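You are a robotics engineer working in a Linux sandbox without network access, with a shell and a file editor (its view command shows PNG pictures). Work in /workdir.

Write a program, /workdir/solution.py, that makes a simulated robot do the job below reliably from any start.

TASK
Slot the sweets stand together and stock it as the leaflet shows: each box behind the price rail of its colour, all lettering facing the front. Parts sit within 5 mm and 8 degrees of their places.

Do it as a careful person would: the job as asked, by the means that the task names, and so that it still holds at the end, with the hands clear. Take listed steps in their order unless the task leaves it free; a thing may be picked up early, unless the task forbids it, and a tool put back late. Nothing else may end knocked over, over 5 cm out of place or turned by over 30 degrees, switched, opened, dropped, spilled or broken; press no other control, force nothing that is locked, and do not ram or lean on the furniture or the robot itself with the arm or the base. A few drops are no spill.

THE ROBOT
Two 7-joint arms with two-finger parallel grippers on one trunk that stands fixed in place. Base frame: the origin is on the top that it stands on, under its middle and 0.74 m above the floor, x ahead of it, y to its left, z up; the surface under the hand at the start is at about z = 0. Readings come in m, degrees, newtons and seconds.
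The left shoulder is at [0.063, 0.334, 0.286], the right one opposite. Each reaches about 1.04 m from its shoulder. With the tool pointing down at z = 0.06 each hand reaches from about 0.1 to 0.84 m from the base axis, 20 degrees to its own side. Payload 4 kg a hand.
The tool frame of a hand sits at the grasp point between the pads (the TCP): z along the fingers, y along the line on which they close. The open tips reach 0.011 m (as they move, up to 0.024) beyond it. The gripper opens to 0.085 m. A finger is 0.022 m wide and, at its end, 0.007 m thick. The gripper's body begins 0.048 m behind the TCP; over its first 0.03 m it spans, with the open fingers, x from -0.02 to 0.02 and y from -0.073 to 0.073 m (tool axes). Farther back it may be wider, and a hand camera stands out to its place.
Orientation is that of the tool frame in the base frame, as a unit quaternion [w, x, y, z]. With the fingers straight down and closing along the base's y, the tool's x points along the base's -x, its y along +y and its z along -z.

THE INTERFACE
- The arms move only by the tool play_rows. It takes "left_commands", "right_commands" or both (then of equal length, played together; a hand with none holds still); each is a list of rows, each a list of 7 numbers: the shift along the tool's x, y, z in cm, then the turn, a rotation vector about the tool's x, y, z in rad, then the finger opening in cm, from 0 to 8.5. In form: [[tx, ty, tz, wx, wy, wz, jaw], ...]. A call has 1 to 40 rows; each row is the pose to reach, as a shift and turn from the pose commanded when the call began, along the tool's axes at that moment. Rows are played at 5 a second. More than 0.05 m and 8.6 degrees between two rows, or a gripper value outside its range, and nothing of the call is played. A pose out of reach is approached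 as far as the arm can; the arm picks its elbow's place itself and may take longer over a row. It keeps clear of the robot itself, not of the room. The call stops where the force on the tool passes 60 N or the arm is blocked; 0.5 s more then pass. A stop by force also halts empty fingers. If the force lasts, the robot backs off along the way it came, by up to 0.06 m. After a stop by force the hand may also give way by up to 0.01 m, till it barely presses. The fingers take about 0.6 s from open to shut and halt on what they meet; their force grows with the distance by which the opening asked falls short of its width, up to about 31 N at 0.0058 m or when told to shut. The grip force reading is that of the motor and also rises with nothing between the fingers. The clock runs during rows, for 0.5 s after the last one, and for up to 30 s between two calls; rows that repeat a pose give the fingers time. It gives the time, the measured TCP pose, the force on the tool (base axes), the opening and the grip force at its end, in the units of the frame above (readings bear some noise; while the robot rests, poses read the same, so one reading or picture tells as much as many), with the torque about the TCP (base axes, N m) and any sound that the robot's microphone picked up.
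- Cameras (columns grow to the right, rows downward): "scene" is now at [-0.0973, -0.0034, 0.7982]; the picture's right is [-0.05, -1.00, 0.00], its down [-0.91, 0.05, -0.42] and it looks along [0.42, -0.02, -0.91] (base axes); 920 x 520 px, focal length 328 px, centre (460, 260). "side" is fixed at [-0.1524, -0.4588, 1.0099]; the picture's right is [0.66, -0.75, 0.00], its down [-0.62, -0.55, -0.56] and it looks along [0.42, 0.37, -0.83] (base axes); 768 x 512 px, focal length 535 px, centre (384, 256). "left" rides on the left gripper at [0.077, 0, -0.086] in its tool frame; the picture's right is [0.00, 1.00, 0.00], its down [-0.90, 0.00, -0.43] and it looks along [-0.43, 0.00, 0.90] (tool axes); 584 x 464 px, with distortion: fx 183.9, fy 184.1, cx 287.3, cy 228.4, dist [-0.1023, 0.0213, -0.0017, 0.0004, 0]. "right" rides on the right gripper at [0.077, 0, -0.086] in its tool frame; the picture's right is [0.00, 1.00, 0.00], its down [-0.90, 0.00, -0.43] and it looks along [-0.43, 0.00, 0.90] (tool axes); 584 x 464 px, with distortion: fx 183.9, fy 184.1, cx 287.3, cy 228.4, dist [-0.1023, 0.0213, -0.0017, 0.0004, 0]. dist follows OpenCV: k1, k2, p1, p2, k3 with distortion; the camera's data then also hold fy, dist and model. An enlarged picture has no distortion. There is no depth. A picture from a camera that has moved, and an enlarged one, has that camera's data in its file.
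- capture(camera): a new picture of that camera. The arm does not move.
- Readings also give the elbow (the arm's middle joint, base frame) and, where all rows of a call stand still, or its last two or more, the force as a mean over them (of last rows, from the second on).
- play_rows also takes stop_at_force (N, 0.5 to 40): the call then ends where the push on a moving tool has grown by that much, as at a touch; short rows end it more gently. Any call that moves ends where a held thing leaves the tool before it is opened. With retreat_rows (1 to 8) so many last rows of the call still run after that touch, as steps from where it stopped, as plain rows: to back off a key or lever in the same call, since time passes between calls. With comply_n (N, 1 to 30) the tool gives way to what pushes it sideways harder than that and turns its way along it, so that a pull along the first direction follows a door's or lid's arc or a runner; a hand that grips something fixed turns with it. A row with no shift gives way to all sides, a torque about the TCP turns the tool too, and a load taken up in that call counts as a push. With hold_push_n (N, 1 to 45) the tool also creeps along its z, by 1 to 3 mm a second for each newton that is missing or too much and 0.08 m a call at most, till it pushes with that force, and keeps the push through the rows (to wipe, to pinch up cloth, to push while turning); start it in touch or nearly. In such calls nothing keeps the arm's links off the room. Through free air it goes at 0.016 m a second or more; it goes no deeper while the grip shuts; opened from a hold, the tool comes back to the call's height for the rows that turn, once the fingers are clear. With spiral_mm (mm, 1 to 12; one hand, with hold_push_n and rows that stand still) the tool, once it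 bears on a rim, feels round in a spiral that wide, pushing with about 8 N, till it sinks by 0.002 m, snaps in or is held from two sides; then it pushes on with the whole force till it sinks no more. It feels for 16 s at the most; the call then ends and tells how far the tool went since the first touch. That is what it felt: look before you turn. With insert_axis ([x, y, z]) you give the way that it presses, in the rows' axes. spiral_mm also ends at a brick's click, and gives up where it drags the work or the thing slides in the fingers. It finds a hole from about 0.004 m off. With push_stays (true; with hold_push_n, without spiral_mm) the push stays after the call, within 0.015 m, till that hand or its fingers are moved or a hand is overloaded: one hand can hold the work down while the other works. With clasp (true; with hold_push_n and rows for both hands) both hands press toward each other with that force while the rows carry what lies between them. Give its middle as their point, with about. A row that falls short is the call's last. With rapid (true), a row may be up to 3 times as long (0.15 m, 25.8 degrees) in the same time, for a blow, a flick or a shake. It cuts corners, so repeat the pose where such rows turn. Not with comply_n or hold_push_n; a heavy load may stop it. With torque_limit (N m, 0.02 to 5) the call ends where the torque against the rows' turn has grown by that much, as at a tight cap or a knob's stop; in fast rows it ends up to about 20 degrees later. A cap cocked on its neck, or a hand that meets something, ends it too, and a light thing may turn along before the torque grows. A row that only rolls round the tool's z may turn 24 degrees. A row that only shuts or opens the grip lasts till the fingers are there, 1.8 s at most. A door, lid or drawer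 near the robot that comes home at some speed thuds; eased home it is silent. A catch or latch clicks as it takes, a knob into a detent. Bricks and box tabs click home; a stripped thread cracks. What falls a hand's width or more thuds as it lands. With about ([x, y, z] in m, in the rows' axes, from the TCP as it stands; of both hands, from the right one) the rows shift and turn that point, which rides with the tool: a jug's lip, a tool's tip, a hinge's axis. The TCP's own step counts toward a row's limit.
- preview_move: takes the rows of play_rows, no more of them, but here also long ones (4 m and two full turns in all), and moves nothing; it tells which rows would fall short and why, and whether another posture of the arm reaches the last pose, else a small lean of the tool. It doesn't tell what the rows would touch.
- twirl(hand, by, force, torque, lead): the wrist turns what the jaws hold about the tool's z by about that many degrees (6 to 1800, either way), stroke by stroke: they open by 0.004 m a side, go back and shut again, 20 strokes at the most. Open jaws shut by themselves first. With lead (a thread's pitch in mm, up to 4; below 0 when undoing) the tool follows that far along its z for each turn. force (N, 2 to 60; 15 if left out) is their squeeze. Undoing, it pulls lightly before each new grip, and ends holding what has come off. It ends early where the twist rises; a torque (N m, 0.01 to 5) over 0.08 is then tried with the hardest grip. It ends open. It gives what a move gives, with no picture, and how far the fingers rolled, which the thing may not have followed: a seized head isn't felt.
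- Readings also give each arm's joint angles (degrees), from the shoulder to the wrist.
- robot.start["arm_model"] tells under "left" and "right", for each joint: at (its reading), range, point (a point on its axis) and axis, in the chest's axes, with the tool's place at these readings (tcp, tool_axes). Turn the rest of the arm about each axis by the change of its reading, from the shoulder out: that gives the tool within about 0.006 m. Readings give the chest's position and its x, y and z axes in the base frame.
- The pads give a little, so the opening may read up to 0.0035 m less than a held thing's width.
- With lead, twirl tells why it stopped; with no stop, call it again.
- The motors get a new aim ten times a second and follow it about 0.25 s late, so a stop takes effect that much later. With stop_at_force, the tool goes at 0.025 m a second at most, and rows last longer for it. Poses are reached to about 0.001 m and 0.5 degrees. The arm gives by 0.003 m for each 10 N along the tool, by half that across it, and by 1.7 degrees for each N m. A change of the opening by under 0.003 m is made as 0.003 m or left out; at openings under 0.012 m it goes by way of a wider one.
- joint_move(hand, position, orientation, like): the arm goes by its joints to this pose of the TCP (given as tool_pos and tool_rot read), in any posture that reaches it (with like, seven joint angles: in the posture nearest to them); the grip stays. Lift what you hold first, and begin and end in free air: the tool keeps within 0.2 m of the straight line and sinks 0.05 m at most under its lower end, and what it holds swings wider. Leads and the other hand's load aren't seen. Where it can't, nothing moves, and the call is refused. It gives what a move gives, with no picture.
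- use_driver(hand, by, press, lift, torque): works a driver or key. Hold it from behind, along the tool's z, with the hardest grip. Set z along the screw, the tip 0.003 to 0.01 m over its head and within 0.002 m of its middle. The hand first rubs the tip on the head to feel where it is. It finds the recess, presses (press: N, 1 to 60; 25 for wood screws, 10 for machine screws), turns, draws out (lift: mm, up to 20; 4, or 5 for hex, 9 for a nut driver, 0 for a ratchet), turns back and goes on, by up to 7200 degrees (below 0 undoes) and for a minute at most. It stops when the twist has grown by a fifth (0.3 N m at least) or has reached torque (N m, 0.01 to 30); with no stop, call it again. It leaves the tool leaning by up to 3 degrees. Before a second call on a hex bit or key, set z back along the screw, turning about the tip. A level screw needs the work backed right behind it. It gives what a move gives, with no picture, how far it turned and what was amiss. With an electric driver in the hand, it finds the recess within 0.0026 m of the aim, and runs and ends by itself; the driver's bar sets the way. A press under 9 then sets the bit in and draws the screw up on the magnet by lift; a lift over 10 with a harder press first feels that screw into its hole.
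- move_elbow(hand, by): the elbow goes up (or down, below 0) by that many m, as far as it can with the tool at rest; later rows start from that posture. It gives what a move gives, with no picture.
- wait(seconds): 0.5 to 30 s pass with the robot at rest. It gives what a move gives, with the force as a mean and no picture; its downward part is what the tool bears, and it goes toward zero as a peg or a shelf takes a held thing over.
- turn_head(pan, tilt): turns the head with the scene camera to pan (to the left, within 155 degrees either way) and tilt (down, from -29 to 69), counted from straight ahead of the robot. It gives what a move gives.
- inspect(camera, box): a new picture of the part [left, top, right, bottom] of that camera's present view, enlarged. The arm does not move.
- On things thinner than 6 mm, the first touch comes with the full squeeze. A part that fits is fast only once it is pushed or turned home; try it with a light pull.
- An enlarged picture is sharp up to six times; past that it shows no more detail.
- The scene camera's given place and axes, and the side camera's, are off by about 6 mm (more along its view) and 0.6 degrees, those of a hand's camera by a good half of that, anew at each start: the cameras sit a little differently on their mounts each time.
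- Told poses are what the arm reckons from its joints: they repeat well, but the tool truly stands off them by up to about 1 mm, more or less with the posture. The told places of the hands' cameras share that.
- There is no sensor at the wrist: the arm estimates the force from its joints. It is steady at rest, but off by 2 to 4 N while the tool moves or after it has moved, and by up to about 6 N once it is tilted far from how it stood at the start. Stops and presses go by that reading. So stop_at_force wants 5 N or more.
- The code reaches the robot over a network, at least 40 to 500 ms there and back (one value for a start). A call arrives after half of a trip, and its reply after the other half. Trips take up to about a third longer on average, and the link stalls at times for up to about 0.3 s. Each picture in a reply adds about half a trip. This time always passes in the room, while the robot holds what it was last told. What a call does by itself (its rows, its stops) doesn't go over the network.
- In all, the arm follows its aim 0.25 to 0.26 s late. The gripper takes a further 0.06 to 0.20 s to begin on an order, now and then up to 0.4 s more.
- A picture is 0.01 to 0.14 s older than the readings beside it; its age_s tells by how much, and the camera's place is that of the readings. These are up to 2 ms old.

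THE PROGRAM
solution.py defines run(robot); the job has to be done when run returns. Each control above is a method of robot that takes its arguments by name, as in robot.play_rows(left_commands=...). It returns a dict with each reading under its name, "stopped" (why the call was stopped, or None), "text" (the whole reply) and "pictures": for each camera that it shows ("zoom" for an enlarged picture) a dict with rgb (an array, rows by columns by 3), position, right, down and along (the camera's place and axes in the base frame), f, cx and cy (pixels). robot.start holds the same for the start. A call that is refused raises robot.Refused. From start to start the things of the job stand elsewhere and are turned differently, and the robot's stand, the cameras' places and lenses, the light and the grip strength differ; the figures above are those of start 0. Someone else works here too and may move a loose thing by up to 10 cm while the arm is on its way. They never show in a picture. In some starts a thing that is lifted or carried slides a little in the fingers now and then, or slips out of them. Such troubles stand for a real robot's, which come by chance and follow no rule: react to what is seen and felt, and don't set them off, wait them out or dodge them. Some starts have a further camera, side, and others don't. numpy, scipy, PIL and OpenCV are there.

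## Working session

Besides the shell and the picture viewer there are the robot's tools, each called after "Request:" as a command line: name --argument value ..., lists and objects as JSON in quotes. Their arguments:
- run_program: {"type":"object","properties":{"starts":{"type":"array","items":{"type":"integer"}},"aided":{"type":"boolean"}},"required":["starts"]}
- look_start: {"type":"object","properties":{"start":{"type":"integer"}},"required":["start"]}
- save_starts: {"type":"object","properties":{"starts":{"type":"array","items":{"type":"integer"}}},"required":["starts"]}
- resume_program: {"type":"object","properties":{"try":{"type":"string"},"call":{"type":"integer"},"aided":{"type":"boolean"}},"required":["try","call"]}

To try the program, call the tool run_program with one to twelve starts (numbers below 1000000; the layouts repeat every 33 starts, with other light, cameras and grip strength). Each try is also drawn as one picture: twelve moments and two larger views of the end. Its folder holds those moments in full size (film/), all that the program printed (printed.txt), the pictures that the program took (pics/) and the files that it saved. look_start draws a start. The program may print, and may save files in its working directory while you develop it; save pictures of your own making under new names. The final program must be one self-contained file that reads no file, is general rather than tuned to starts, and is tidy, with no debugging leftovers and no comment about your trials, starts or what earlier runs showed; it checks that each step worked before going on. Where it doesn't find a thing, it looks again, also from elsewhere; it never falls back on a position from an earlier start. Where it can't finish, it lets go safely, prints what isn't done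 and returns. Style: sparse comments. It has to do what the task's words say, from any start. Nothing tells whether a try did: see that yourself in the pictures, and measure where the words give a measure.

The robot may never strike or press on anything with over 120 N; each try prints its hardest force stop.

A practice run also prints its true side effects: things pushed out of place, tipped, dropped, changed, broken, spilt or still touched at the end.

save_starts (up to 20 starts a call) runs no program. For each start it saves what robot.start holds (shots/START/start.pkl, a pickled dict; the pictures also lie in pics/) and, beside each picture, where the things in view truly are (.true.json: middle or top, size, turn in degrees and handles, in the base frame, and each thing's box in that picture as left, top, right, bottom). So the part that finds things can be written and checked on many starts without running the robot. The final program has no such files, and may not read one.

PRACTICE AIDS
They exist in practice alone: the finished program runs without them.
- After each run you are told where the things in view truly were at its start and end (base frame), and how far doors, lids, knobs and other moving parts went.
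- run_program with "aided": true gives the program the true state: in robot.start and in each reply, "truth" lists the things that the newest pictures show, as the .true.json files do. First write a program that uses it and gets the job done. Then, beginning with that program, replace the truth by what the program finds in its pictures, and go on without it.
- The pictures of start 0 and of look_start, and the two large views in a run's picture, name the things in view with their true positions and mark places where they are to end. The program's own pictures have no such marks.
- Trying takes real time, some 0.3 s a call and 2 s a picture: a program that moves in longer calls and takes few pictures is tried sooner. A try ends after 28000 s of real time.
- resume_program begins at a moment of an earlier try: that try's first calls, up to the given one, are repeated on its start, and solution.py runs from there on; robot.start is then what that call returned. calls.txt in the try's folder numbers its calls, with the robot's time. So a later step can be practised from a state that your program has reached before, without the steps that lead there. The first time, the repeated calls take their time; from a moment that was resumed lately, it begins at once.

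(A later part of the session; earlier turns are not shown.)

View /workdir/m.png

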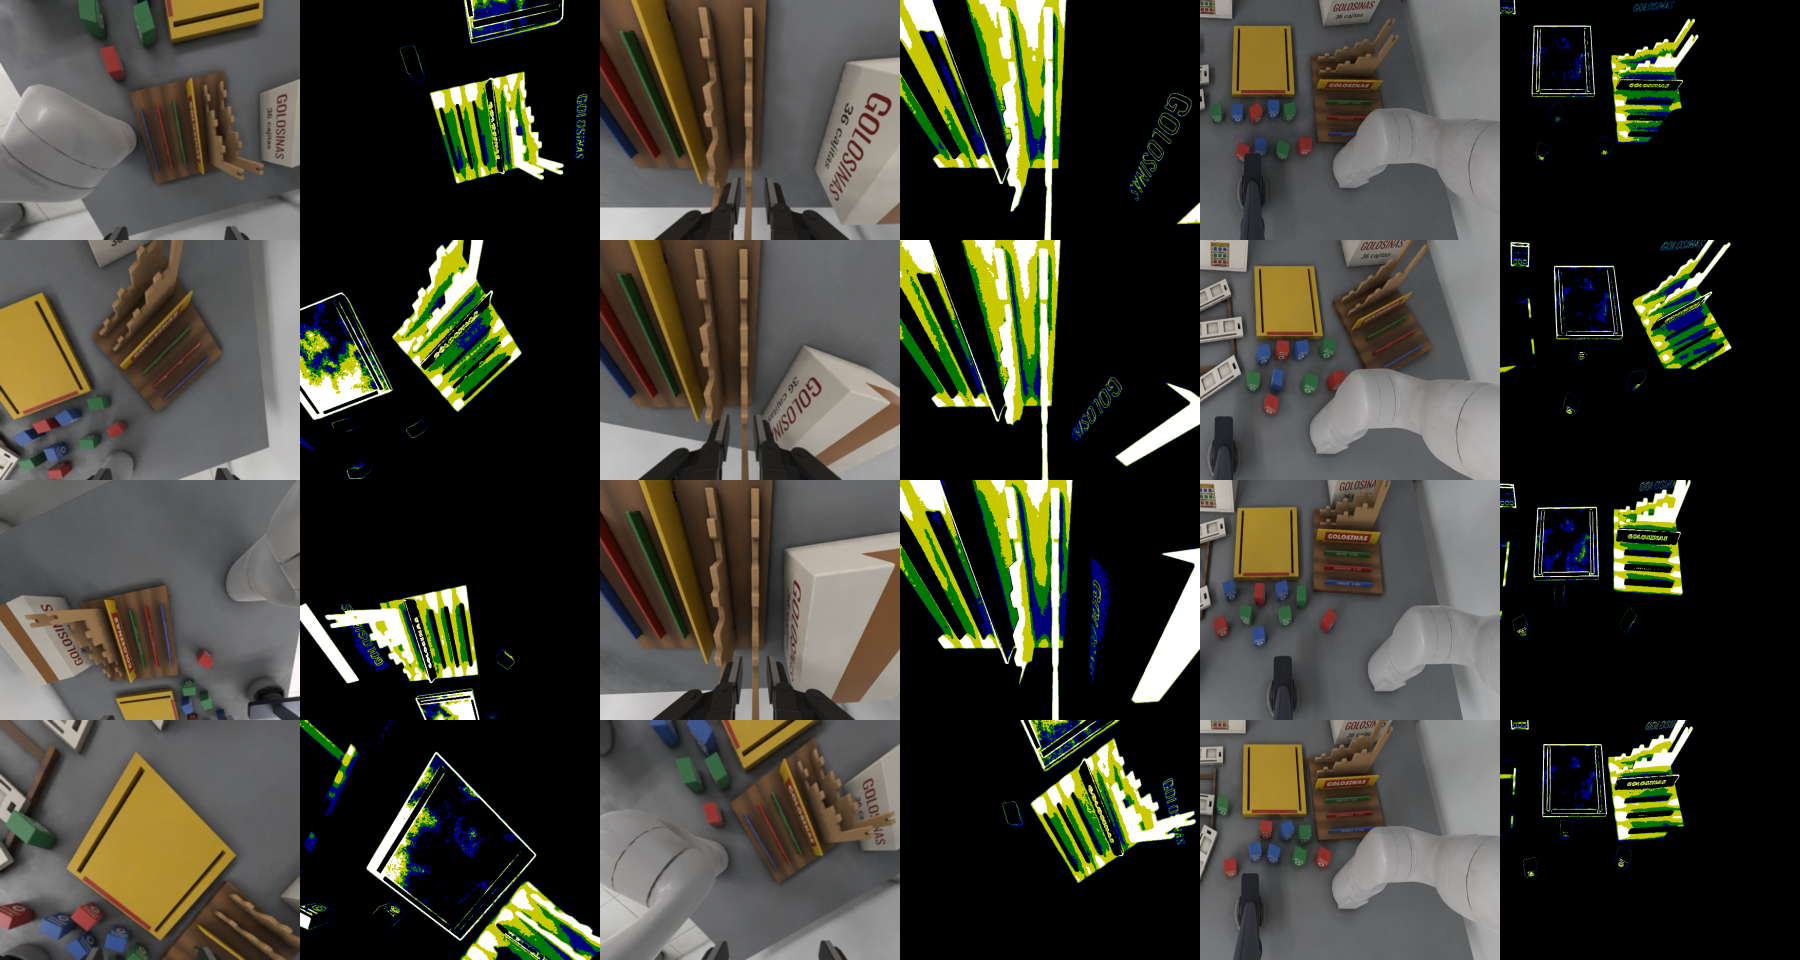

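```bash
cd /workdir && wc src/*.py && cat src/p1_geom.py
```

```text
   41   299  2360 src/dev.py
  385  2261 16211 src/p1_geom.py
  489  3189 24648 src/p2_vision.py
  141   625  5938 src/p3_robot.py
  230  1406 10557 src/p4_plan.py
  403  2466 20254 src/p5_job.py
  343  2153 18019 src/p6_job.py
    8    19   186 src/p9_run.py
 2040 12418 98173 total
"""Assembles and stocks the sweets stand. Lengths are in mm, angles in degrees, poses are 4x4 matrices."""
import collections
import itertools

import cv2
import numpy as np
from numpy.linalg import inv, norm
from scipy import ndimage
from scipy.spatial.transform import Rotation

HANDS = ('left', 'right')
X, Y, Z = np.eye(3)
RANDOM = np.random.default_rng(0)


# ---------------------------------------------------------------- geometry

def pose(p=(0, 0, 0), R=None):
    T = np.eye(4)
    T[:3, 3] = p
    if R is not None:
        T[:3, :3] = R
    return T


def shift(x=0., y=0., z=0.):
    return pose((x, y, z))


def turn(axis, angle):
    return pose(R=Rotation.from_rotvec(np.radians(angle) * np.asarray(axis, float)).as_matrix())


def twist(v):
    """Pose (or poses) from a shift and a rotation vector."""
    v = np.asarray(v, float)
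    T = np.zeros(v.shape[:-1] + (4, 4))
    T[..., :3, :3] = Rotation.from_rotvec(np.radians(v[..., 3:])).as_matrix()
    T[..., :3, 3] = v[..., :3]
    T[..., 3, 3] = 1
    return T


def untwist(T):
    return np.r_[T[:3, 3], np.degrees(Rotation.from_matrix(T[:3, :3]).as_rotvec())]


def apart(A, B):
    v = untwist(inv(A) @ B)
    return norm(v[:3]), norm(v[3:])


def apply(T, P):
    return np.asarray(P, float) @ T[:3, :3].T + T[:3, 3]


def unit(v):
    return v / np.maximum(norm(v, axis=-1, keepdims=True), 1e-9)


def heading(T):
    return np.degrees(np.arctan2(T[1, 0] - T[0, 1], T[0, 0] + T[1, 1]))


def flat(x, y, z, yaw):
    return shift(x, y, z) @ turn(Z, yaw)


def chain(a, b, n):
    """Spheres (x, y, z, radius) from a to b."""
    return np.linspace(np.asarray(a, float), np.asarray(b, float), n, axis=-2)


class Solid:
    """A set of oriented boxes."""

    def __init__(self, c, R, h):
        self.c, self.R, self.h = c, R, h

    @classmethod
    def of(cls, *spans):
        s = np.array(spans, float).reshape(-1, 3, 2)
        return cls(s.mean(2), np.tile(np.eye(3), (len(s), 1, 1)), abs(s[..., 1] - s[..., 0]) / 2)

    @classmethod
    def join(cls, solids):
        solids = [cls.of(), *solids]
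        return cls(*(np.concatenate([getattr(s, k) for s in solids]) for k in 'cRh'))

    def at(self, T):
        T = np.reshape(T, (-1, 1, 4, 4))
        c = (T[..., :3, :3] @ self.c[..., None])[..., 0] + T[..., :3, 3]
        return Solid(c.reshape(-1, 3), (T[..., :3, :3] @ self.R).reshape(-1, 3, 3), np.tile(self.h, (len(T), 1)))

    def grown(self, by):
        return Solid(self.c, self.R, np.maximum(self.h + by, .1))

    def corners(self):
        signs = np.array(list(itertools.product((-1, 1), repeat=3)))
        return (self.c[:, None] + (signs * self.h[:, None]) @ self.R.transpose(0, 2, 1)).reshape(-1, 3)

    def local(self, P):
        return (P[None] - self.c[:, None]) @ self.R

    def distance(self, P):
        """Signed distance of each point from each box."""
        q = abs(self.local(P)) - self.h[:, None]
        return norm(np.maximum(q, 0), axis=2) + np.minimum(q.max(2), 0)

    def gap_to_spheres(self, S):
        return (self.distance(S[:, :3]) - S[:, 3]).min(initial=np.inf)

    def gaps(self, other, enough=40.):
        """The gap to each of the other's boxes."""
        out = np.full(len(other.c), float(enough))
        j, i = np.nonzero(other.distance(self.c) - norm(self.h, axis=1) < enough)
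        if len(i):
            A, B = self.R[i], other.R[j]
            a, b = A.transpose(0, 2, 1), B.transpose(0, 2, 1)
            axes = np.concatenate([a, b, unit(np.cross(a[:, :, None], b[:, None]).reshape(-1, 9, 3))], 1)
            sep = (abs(axes @ (other.c[j] - self.c[i])[..., None]) - abs(axes @ A) @ self.h[i][..., None]
                   - abs(axes @ B) @ other.h[j][..., None])[..., 0]
            sep[norm(axes, axis=2) < .5] = -np.inf
            np.minimum.at(out, j, sep.max(1))
        return out

    def gap(self, other, enough=40.):
        return self.gaps(other, enough).min(initial=enough)

    def entry(self, eye, P):
        """The share of the way from the eye to each point at which the first box is met."""
        if len(P) > 2000:
            return np.concatenate([self.entry(eye, P[i:i + 2000]) for i in range(0, len(P), 2000)])
        o = self.local(eye[None])
        d = self.local(P) - o
        d = np.where(abs(d) < 1e-9, 1e-9, d)
        mid, half = -o / d, self.h[:, None] / abs(d)
        near, far = (mid - half).max(2), (mid + half).min(2)
        return np.where((near < far) & (near > 0), near, 1).min(0, initial=1)

    def hides(self, eye, P):
        return self.entry(eye, P) < 1

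    def skin(self, count):
        """Points spread evenly over the surface of these upright boxes, and the normals there."""
        areas = np.tile(self.h.prod(1, keepdims=True) / self.h, 2).ravel()
        box, face = np.divmod(RANDOM.choice(len(areas), 6 * count, p=areas / areas.sum()), 6)
        normals = np.vstack([np.eye(3), -np.eye(3)])[face]
        P = self.c[box] + self.h[box] * np.where(normals, normals, RANDOM.uniform(-1, 1, normals.shape))
        outer = np.flatnonzero((self.distance(P + .1 * normals) > 0).all(0) & ((self.distance(P) < .01).argmax(0) == box))
        return P[outer[:count]], normals[outer[:count]]


def spheres_hide(S, eye, P):
    d = P - eye
    length = norm(d, axis=1)
    c = S[:, :3] - eye
    along = np.clip(c @ (d / length[:, None]).T, 0, length)
    return (((c ** 2).sum(1)[:, None] - along ** 2 < S[:, 3:] ** 2) & (along > 0)).any(0)


def sphere_gaps(A, B):
    """The gap from the spheres A to each of the spheres B."""
    return (norm(A[:, None, :3] - B[:, :3], axis=2) - A[:, 3:] - B[:, 3]).min(0)


# ---------------------------------------------------------------- the parts
# Each part's frame is the stand's: x from the front to the back, z up, the origin in the middle of its foot.
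# An edge is its two ends, the normals of its two faces and the widths of those faces.

BASE_TOP, SLOT_DEPTH, SIDE_Y = 22., 12., 98.
STEP_X, STEP_Z, TAB_HEIGHT = (-72., -12., 48.), (30., 66., 102.), 15.
POST_X, POST_TOP, HEADER_FOOT = 91., 200., 170.
SHELF_TOP, GROOVE_X, GROOVE_DEPTH = 12., -21.5, 8.
POCKET_X, POCKET_PITCH, POCKET_DEPTH = 5., 62., 6.
ROW_COLOURS = ('red', 'green', 'blue')


def edge(a, b, n1, n2, w1, w2):
    return np.r_[a, b, n1, n2, w1, w2]


def prism(outline, u, v, thickness):
    """Edges of a plate whose outline runs counter-clockwise in the u-v plane."""
    P = np.array(outline, float) @ [u, v]
    w = np.cross(u, v)
    d = np.roll(P, -1, 0) - P
    n, length, half = np.cross(unit(d), w), norm(d, axis=1), w * thickness / 2
    edges = []
    for i, p in enumerate(P):
        if length[i] > 5:
            edges += [edge(p + s * half, p + d[i] + s * half, n[i], s * w, thickness, 20) for s in (-1, 1)]
        if np.cross(d[i - 1], d[i]) @ w > 0:
            edges.append(edge(p - half, p + half, n[i - 1], n[i], length[i - 1], length[i]))
    return edges


def block(x, y, z, rounded=0.):
    x, z = x / 2 - rounded, z - rounded
    return prism([(-x, rounded), (x, rounded), (x, z), (-x, z)], X, Z, y - 2 * rounded)


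def rim(x0, x1, y0, y1, z, depth):
    """Edges round a recess in a top face; one without depth is a printed patch."""
    P = np.array([(x0, y0, z), (x1, y0, z), (x1, y1, z), (x0, y1, z)], float)
    return [edge(a, b, Z, np.cross(Z, unit(b - a)), 20, depth) for a, b in zip(P, np.roll(P, -1, 0))]


def side_outline():
    out = [(-102, 0), (102, 0), (102, POST_TOP), (96.8, POST_TOP), (94.3, 196), (94.3, 185), (87.7, 185),
           (87.7, 196), (85.2, POST_TOP), (80, POST_TOP), (80, STEP_Z[2])]
    for x, z, below in zip(STEP_X[::-1], STEP_Z[::-1], (STEP_Z[1], STEP_Z[0], None)):
        top = z + TAB_HEIGHT
        out += [(x + 8, z), (x + 8, top - 1.5), (x + 6.5, top), (x - 6.5, top), (x - 8, top - 1.5), (x - 8, z),
                (x - 30, z)] + ([(x - 30, below)] if below else [])
    return out


def header_outline():
    out = [(-115, 0)]
    for y in (-SIDE_Y, SIDE_Y):
        out += [(y - 6.8, 0), (y - 4.8, 3), (y - 4.8, 15), (y + 4.8, 15), (y + 4.8, 3), (y + 6.8, 0)]
    return out + [(115, 0), (115, 62), (-115, 62)]


class Shape:
    def __init__(self, edges, *spans, creased=True):
        self.creased = creased
        self.solid = Solid.of(*spans)
        corners = self.solid.corners()
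        self.size = np.ptp(corners, axis=0)
        self.centre = corners.min(0) + self.size / 2
        self.flips = [pose(self.centre) @ turn(axis, 180) @ pose(-self.centre) for axis in (np.zeros(3), X, Y, Z)]
        self.per_mm = np.r_[1, 1, 1, np.degrees(2.5 / np.sqrt(self.size @ self.size - self.size ** 2))]
        edges = np.array(edges)
        lengths = norm(edges[:, 3:6] - edges[:, :3], axis=1)
        counts = np.clip(np.round(1.4 * np.sqrt(lengths)), 3, 18).astype(int)
        t = np.concatenate([(np.arange(n) + 1) / (n + 1) for n in counts])[:, None]
        e = np.repeat(edges, counts, 0)
        self.points = e[:, :3] * (1 - t) + e[:, 3:6] * t
        self.along = unit(e[:, 3:6] - e[:, :3])
        self.normals = e[:, 6:12].reshape(-1, 2, 3)
        self.widths = e[:, 12:]
        self.index = np.repeat(np.arange(len(edges)), counts)  #D
        self.edges = edges  #D


SHAPES = {
    'base': Shape(block(224, 240, BASE_TOP) + rim(-110, -100, -85, 85, BASE_TOP, 0)
                  + [e for y in (-SIDE_Y, SIDE_Y) for e in rim(-102.7, 102.7, y - 4.6, y + 4.6, BASE_TOP, SLOT_DEPTH)],
                  (-112, 112, -120, 120, 0, BASE_TOP)),
    'side': Shape(prism(side_outline(), X, Z, 8),
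                  *[(x - 30, 102, -4, 4, 0, z) for x, z in zip(STEP_X, STEP_Z)],
                  *[(x - 8, x + 8, -4, 4, z, z + TAB_HEIGHT) for x, z in zip(STEP_X, STEP_Z)],
                  (80, 102, -4, 4, 102, 185), (80, 86, -4, 4, 185, POST_TOP), (96, 102, -4, 4, 185, POST_TOP)),
    'shelf': Shape(block(56, 220, SHELF_TOP) + rim(-24, -19, -85.7, 85.7, SHELF_TOP, GROOVE_DEPTH)
                   + [e for y in (-SIDE_Y, SIDE_Y) for e in rim(-8.7, 8.7, y - 4.75, y + 4.75, SHELF_TOP, SHELF_TOP)]
                   + [e for y in (-POCKET_PITCH, 0, POCKET_PITCH)
                      for e in rim(-11.15, 21.15, y - 21.15, y + 21.15, SHELF_TOP, POCKET_DEPTH)],
                   (-28, 28, -110, 110, 0, SHELF_TOP)),
    'header': Shape(prism(header_outline(), Y, Z, 5), (-2.5, 2.5, -115, 115, 15, 62), (-2.5, 2.5, -91, 91, 0, 15),
                    (-2.5, 2.5, -115, -105, 0, 15), (-2.5, 2.5, 105, 115, 0, 15)),
    'rail': Shape(block(4, 170, 26), (-2, 2, -85, 85, 0, 26)),
    'box': Shape(block(30, 40, 56, .45), (-15, 15, -20, 20, 0, 56), creased=False),
}


class Part:
    def __init__(self, kind, colour, T):
        self.kind, self.colour, self.T = kind, colour, T
        self.shape = SHAPES[kind]
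        self.seat = None

    def __str__(self):
        return f'{self.colour} {self.kind}'

    def solid(self):
        return self.shape.solid.at(self.T)

    def centre(self):
        return apply(self.T, self.shape.centre)

    def fallen(self):
        return self.T[2, 2] < .95


# ---------------------------------------------------------------- the robot's body

MAST = np.vstack([chain((0, 0, 5, 49), (0, 0, 55, 49), 3), chain((0, 0, 85, 38), (-8, 0, 120, 22), 3),
                  chain((-12, 0, 135, 22), (-155, 0, 740, 27), 26), [(-130, 0, 820, 90)]])
MAST_PLATE = Solid.of((-110, 68, -27, 27, 82, 113))


def tip_reach(width):
    """How far the fingertips stand beyond the tool's origin at this opening."""
    return np.interp(width, (24, 40, 56, 70, 85), (24, 22.5, 20, 16.5, 11))


def hand_solid(width):
    w, tip = width / 2, tip_reach(width)
    ky, kz = (np.interp(width, (0, 24, 40, 56, 85), v) for v in ((62, 66, 67.5, 68.5, 69), (-62, -69, -74, -79, -87)))
    spans = [(-19.5, 19.5, -25, 25, -70, -46), (-19.5, 19.5, -42, 42, -100, -62), (-38, 38, -38, 38, -170, -100),
             (-55, -31, -15, 15, -120, -83), (64, 100, -14, 14, -115, -83), (35, 70, -10, 10, -125, -100),
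             (35, 80, -47, 47, -170, -135)]
    links = []
    for s in (-1, 1):
        spans += [(-11, 11, s * w, s * (w + 7.5), tip - 8, tip), (-11, 11, s * w, s * (w + 13), tip - 40, tip - 6),
                  (-14, 14, s * w, s * (w + 30), tip - 54, tip - 40), (-14, 14, s * 20, s * (ky - 3), kz - 9, kz + 6)]
        for half, (y0, z0), (y1, z1) in ((14, (w + 25, tip - 48), (ky - 7, kz)), (19.5, (w + 8, tip - 50), (13, -63))):
            slant = turn(X, -s * np.degrees(np.arctan2(y1 - y0, z1 - z0)))
            bar = Solid.of((-half, half, -7, 7, -5, np.hypot(y1 - y0, z1 - z0) + 4))
            links.append(bar.at(shift(0, s * y0, z0) @ slant))
    return Solid.join([Solid.of(*spans), *links])


class Kinematics:
    def __init__(self, start, hand):
        model = start['arm_model'][hand]
        chest = pose(1000 * np.array(start['chest position']), np.array(start['chest axes']).T)
        self.zero = np.array(model['at'])
        self.limit = np.array(model['range'])
        self.points = apply(chest, 1000 * np.array(model['point']))
        self.axes = unit(np.array(model['axis']) @ chest[:3, :3].T)
        self.hats = np.array([np.cross(np.eye(3), a) for a in self.axes])
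        self.tool = chest @ pose(1000 * np.array(model['tcp']),
                                 Rotation.from_matrix(np.array(model['tool_axes']).T).as_matrix())

    def forward(self, q):
        """Tool poses, joint points and joint axes for rows of joint angles."""
        d = np.radians(np.atleast_2d(q) - self.zero)[..., None, None]
        steps = np.eye(3) + np.sin(d) * self.hats + (1 - np.cos(d)) * (self.hats @ self.hats)
        M = np.tile(np.eye(4), (len(d), 1, 1))
        P, A = np.empty((2, len(d), 7, 3))
        for i in range(7):
            P[:, i] = M[:, :3, :3] @ self.points[i] + M[:, :3, 3]
            A[:, i] = M[:, :3, :3] @ self.axes[i]
            M[:, :3, :3] = M[:, :3, :3] @ steps[:, i]
            M[:, :3, 3] = P[:, i] - M[:, :3, :3] @ self.points[i]
        return M @ self.tool, P, A

    def solve(self, T, q, keep_swivel=False, rounds=14):
        """Joint angles near q that reach T, and whether they do."""
        q = np.array(q, float, ndmin=2)
        for _ in range(rounds):
            now, P, A = self.forward(q)
            spin = Rotation.from_matrix(T[..., :3, :3] @ now[:, :3, :3].transpose(0, 2, 1)).as_rotvec()
            e = np.c_[T[..., :3, 3] - now[:, :3, 3], 300 * spin]
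            if abs(e).max() < .1:
                break
            J = np.concatenate([np.cross(A, now[:, None, :3, 3] - P), 300 * A], 2)
            if keep_swivel:
                J[:, 2] = 0
            step = (J @ np.linalg.solve(J.transpose(0, 2, 1) @ J + 30 * np.eye(6), e[..., None]))[..., 0]
            q += np.degrees(step * np.minimum(1, .6 / np.maximum(abs(step).max(1, keepdims=True), 1e-9)))
        return q, norm(e, axis=1) < .5

    def margin(self, q):
        """Degrees to the nearest joint limit or stretched-out elbow."""
        q = np.atleast_2d(q)
        return np.minimum(np.minimum(q - self.limit[:, 0], self.limit[:, 1] - q).min(1), q[:, 3] - 12)

    def postures(self, T):
        wrist = apply(T, (0, 0, -309)) - self.points[1]
        if not 245 < norm(wrist) < 730:
            return np.zeros((0, 7))
        swivels = np.array([0, -20, 20, -40, 40, -65, 65])
        q = np.tile([np.degrees(np.arctan2(wrist[1], wrist[0])) * np.sign(self.axes[0, 2]), 20, 0, 95, 0, 60, 0],
                    (len(swivels), 1))
        q[:, 2] = swivels
        now, _, A = self.forward(q)
        x = now[:, :3, 0]
        q[:, 6] = np.degrees(np.arctan2((np.cross(x, T[:3, 0]) * A[:, 6]).sum(1), x @ T[:3, 0]))
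        q, ok = self.solve(T, q, keep_swivel=True)
        q = (q[ok] + 180) % 360 - 180
        return q[self.margin(q) > 3]

    def spheres(self, q):
        """The column, the upper arm, the forearm and the wrist as spheres, for each row of q."""
        P = self.forward(q)[1]

        def at(i, r):
            return np.c_[P[:, i], np.full(len(P), r)]
        foot = at(0, 48) * (1, 1, 0, 1)
        return np.concatenate([chain(foot, at(0, 48), 5), chain(at(0, 50), at(1, 64), 4), chain(at(1, 54), at(3, 54), 10),
                               chain(at(3, 52), at(5, 46), 8), chain(at(5, 48), at(6, 44), 5)], 1)
```

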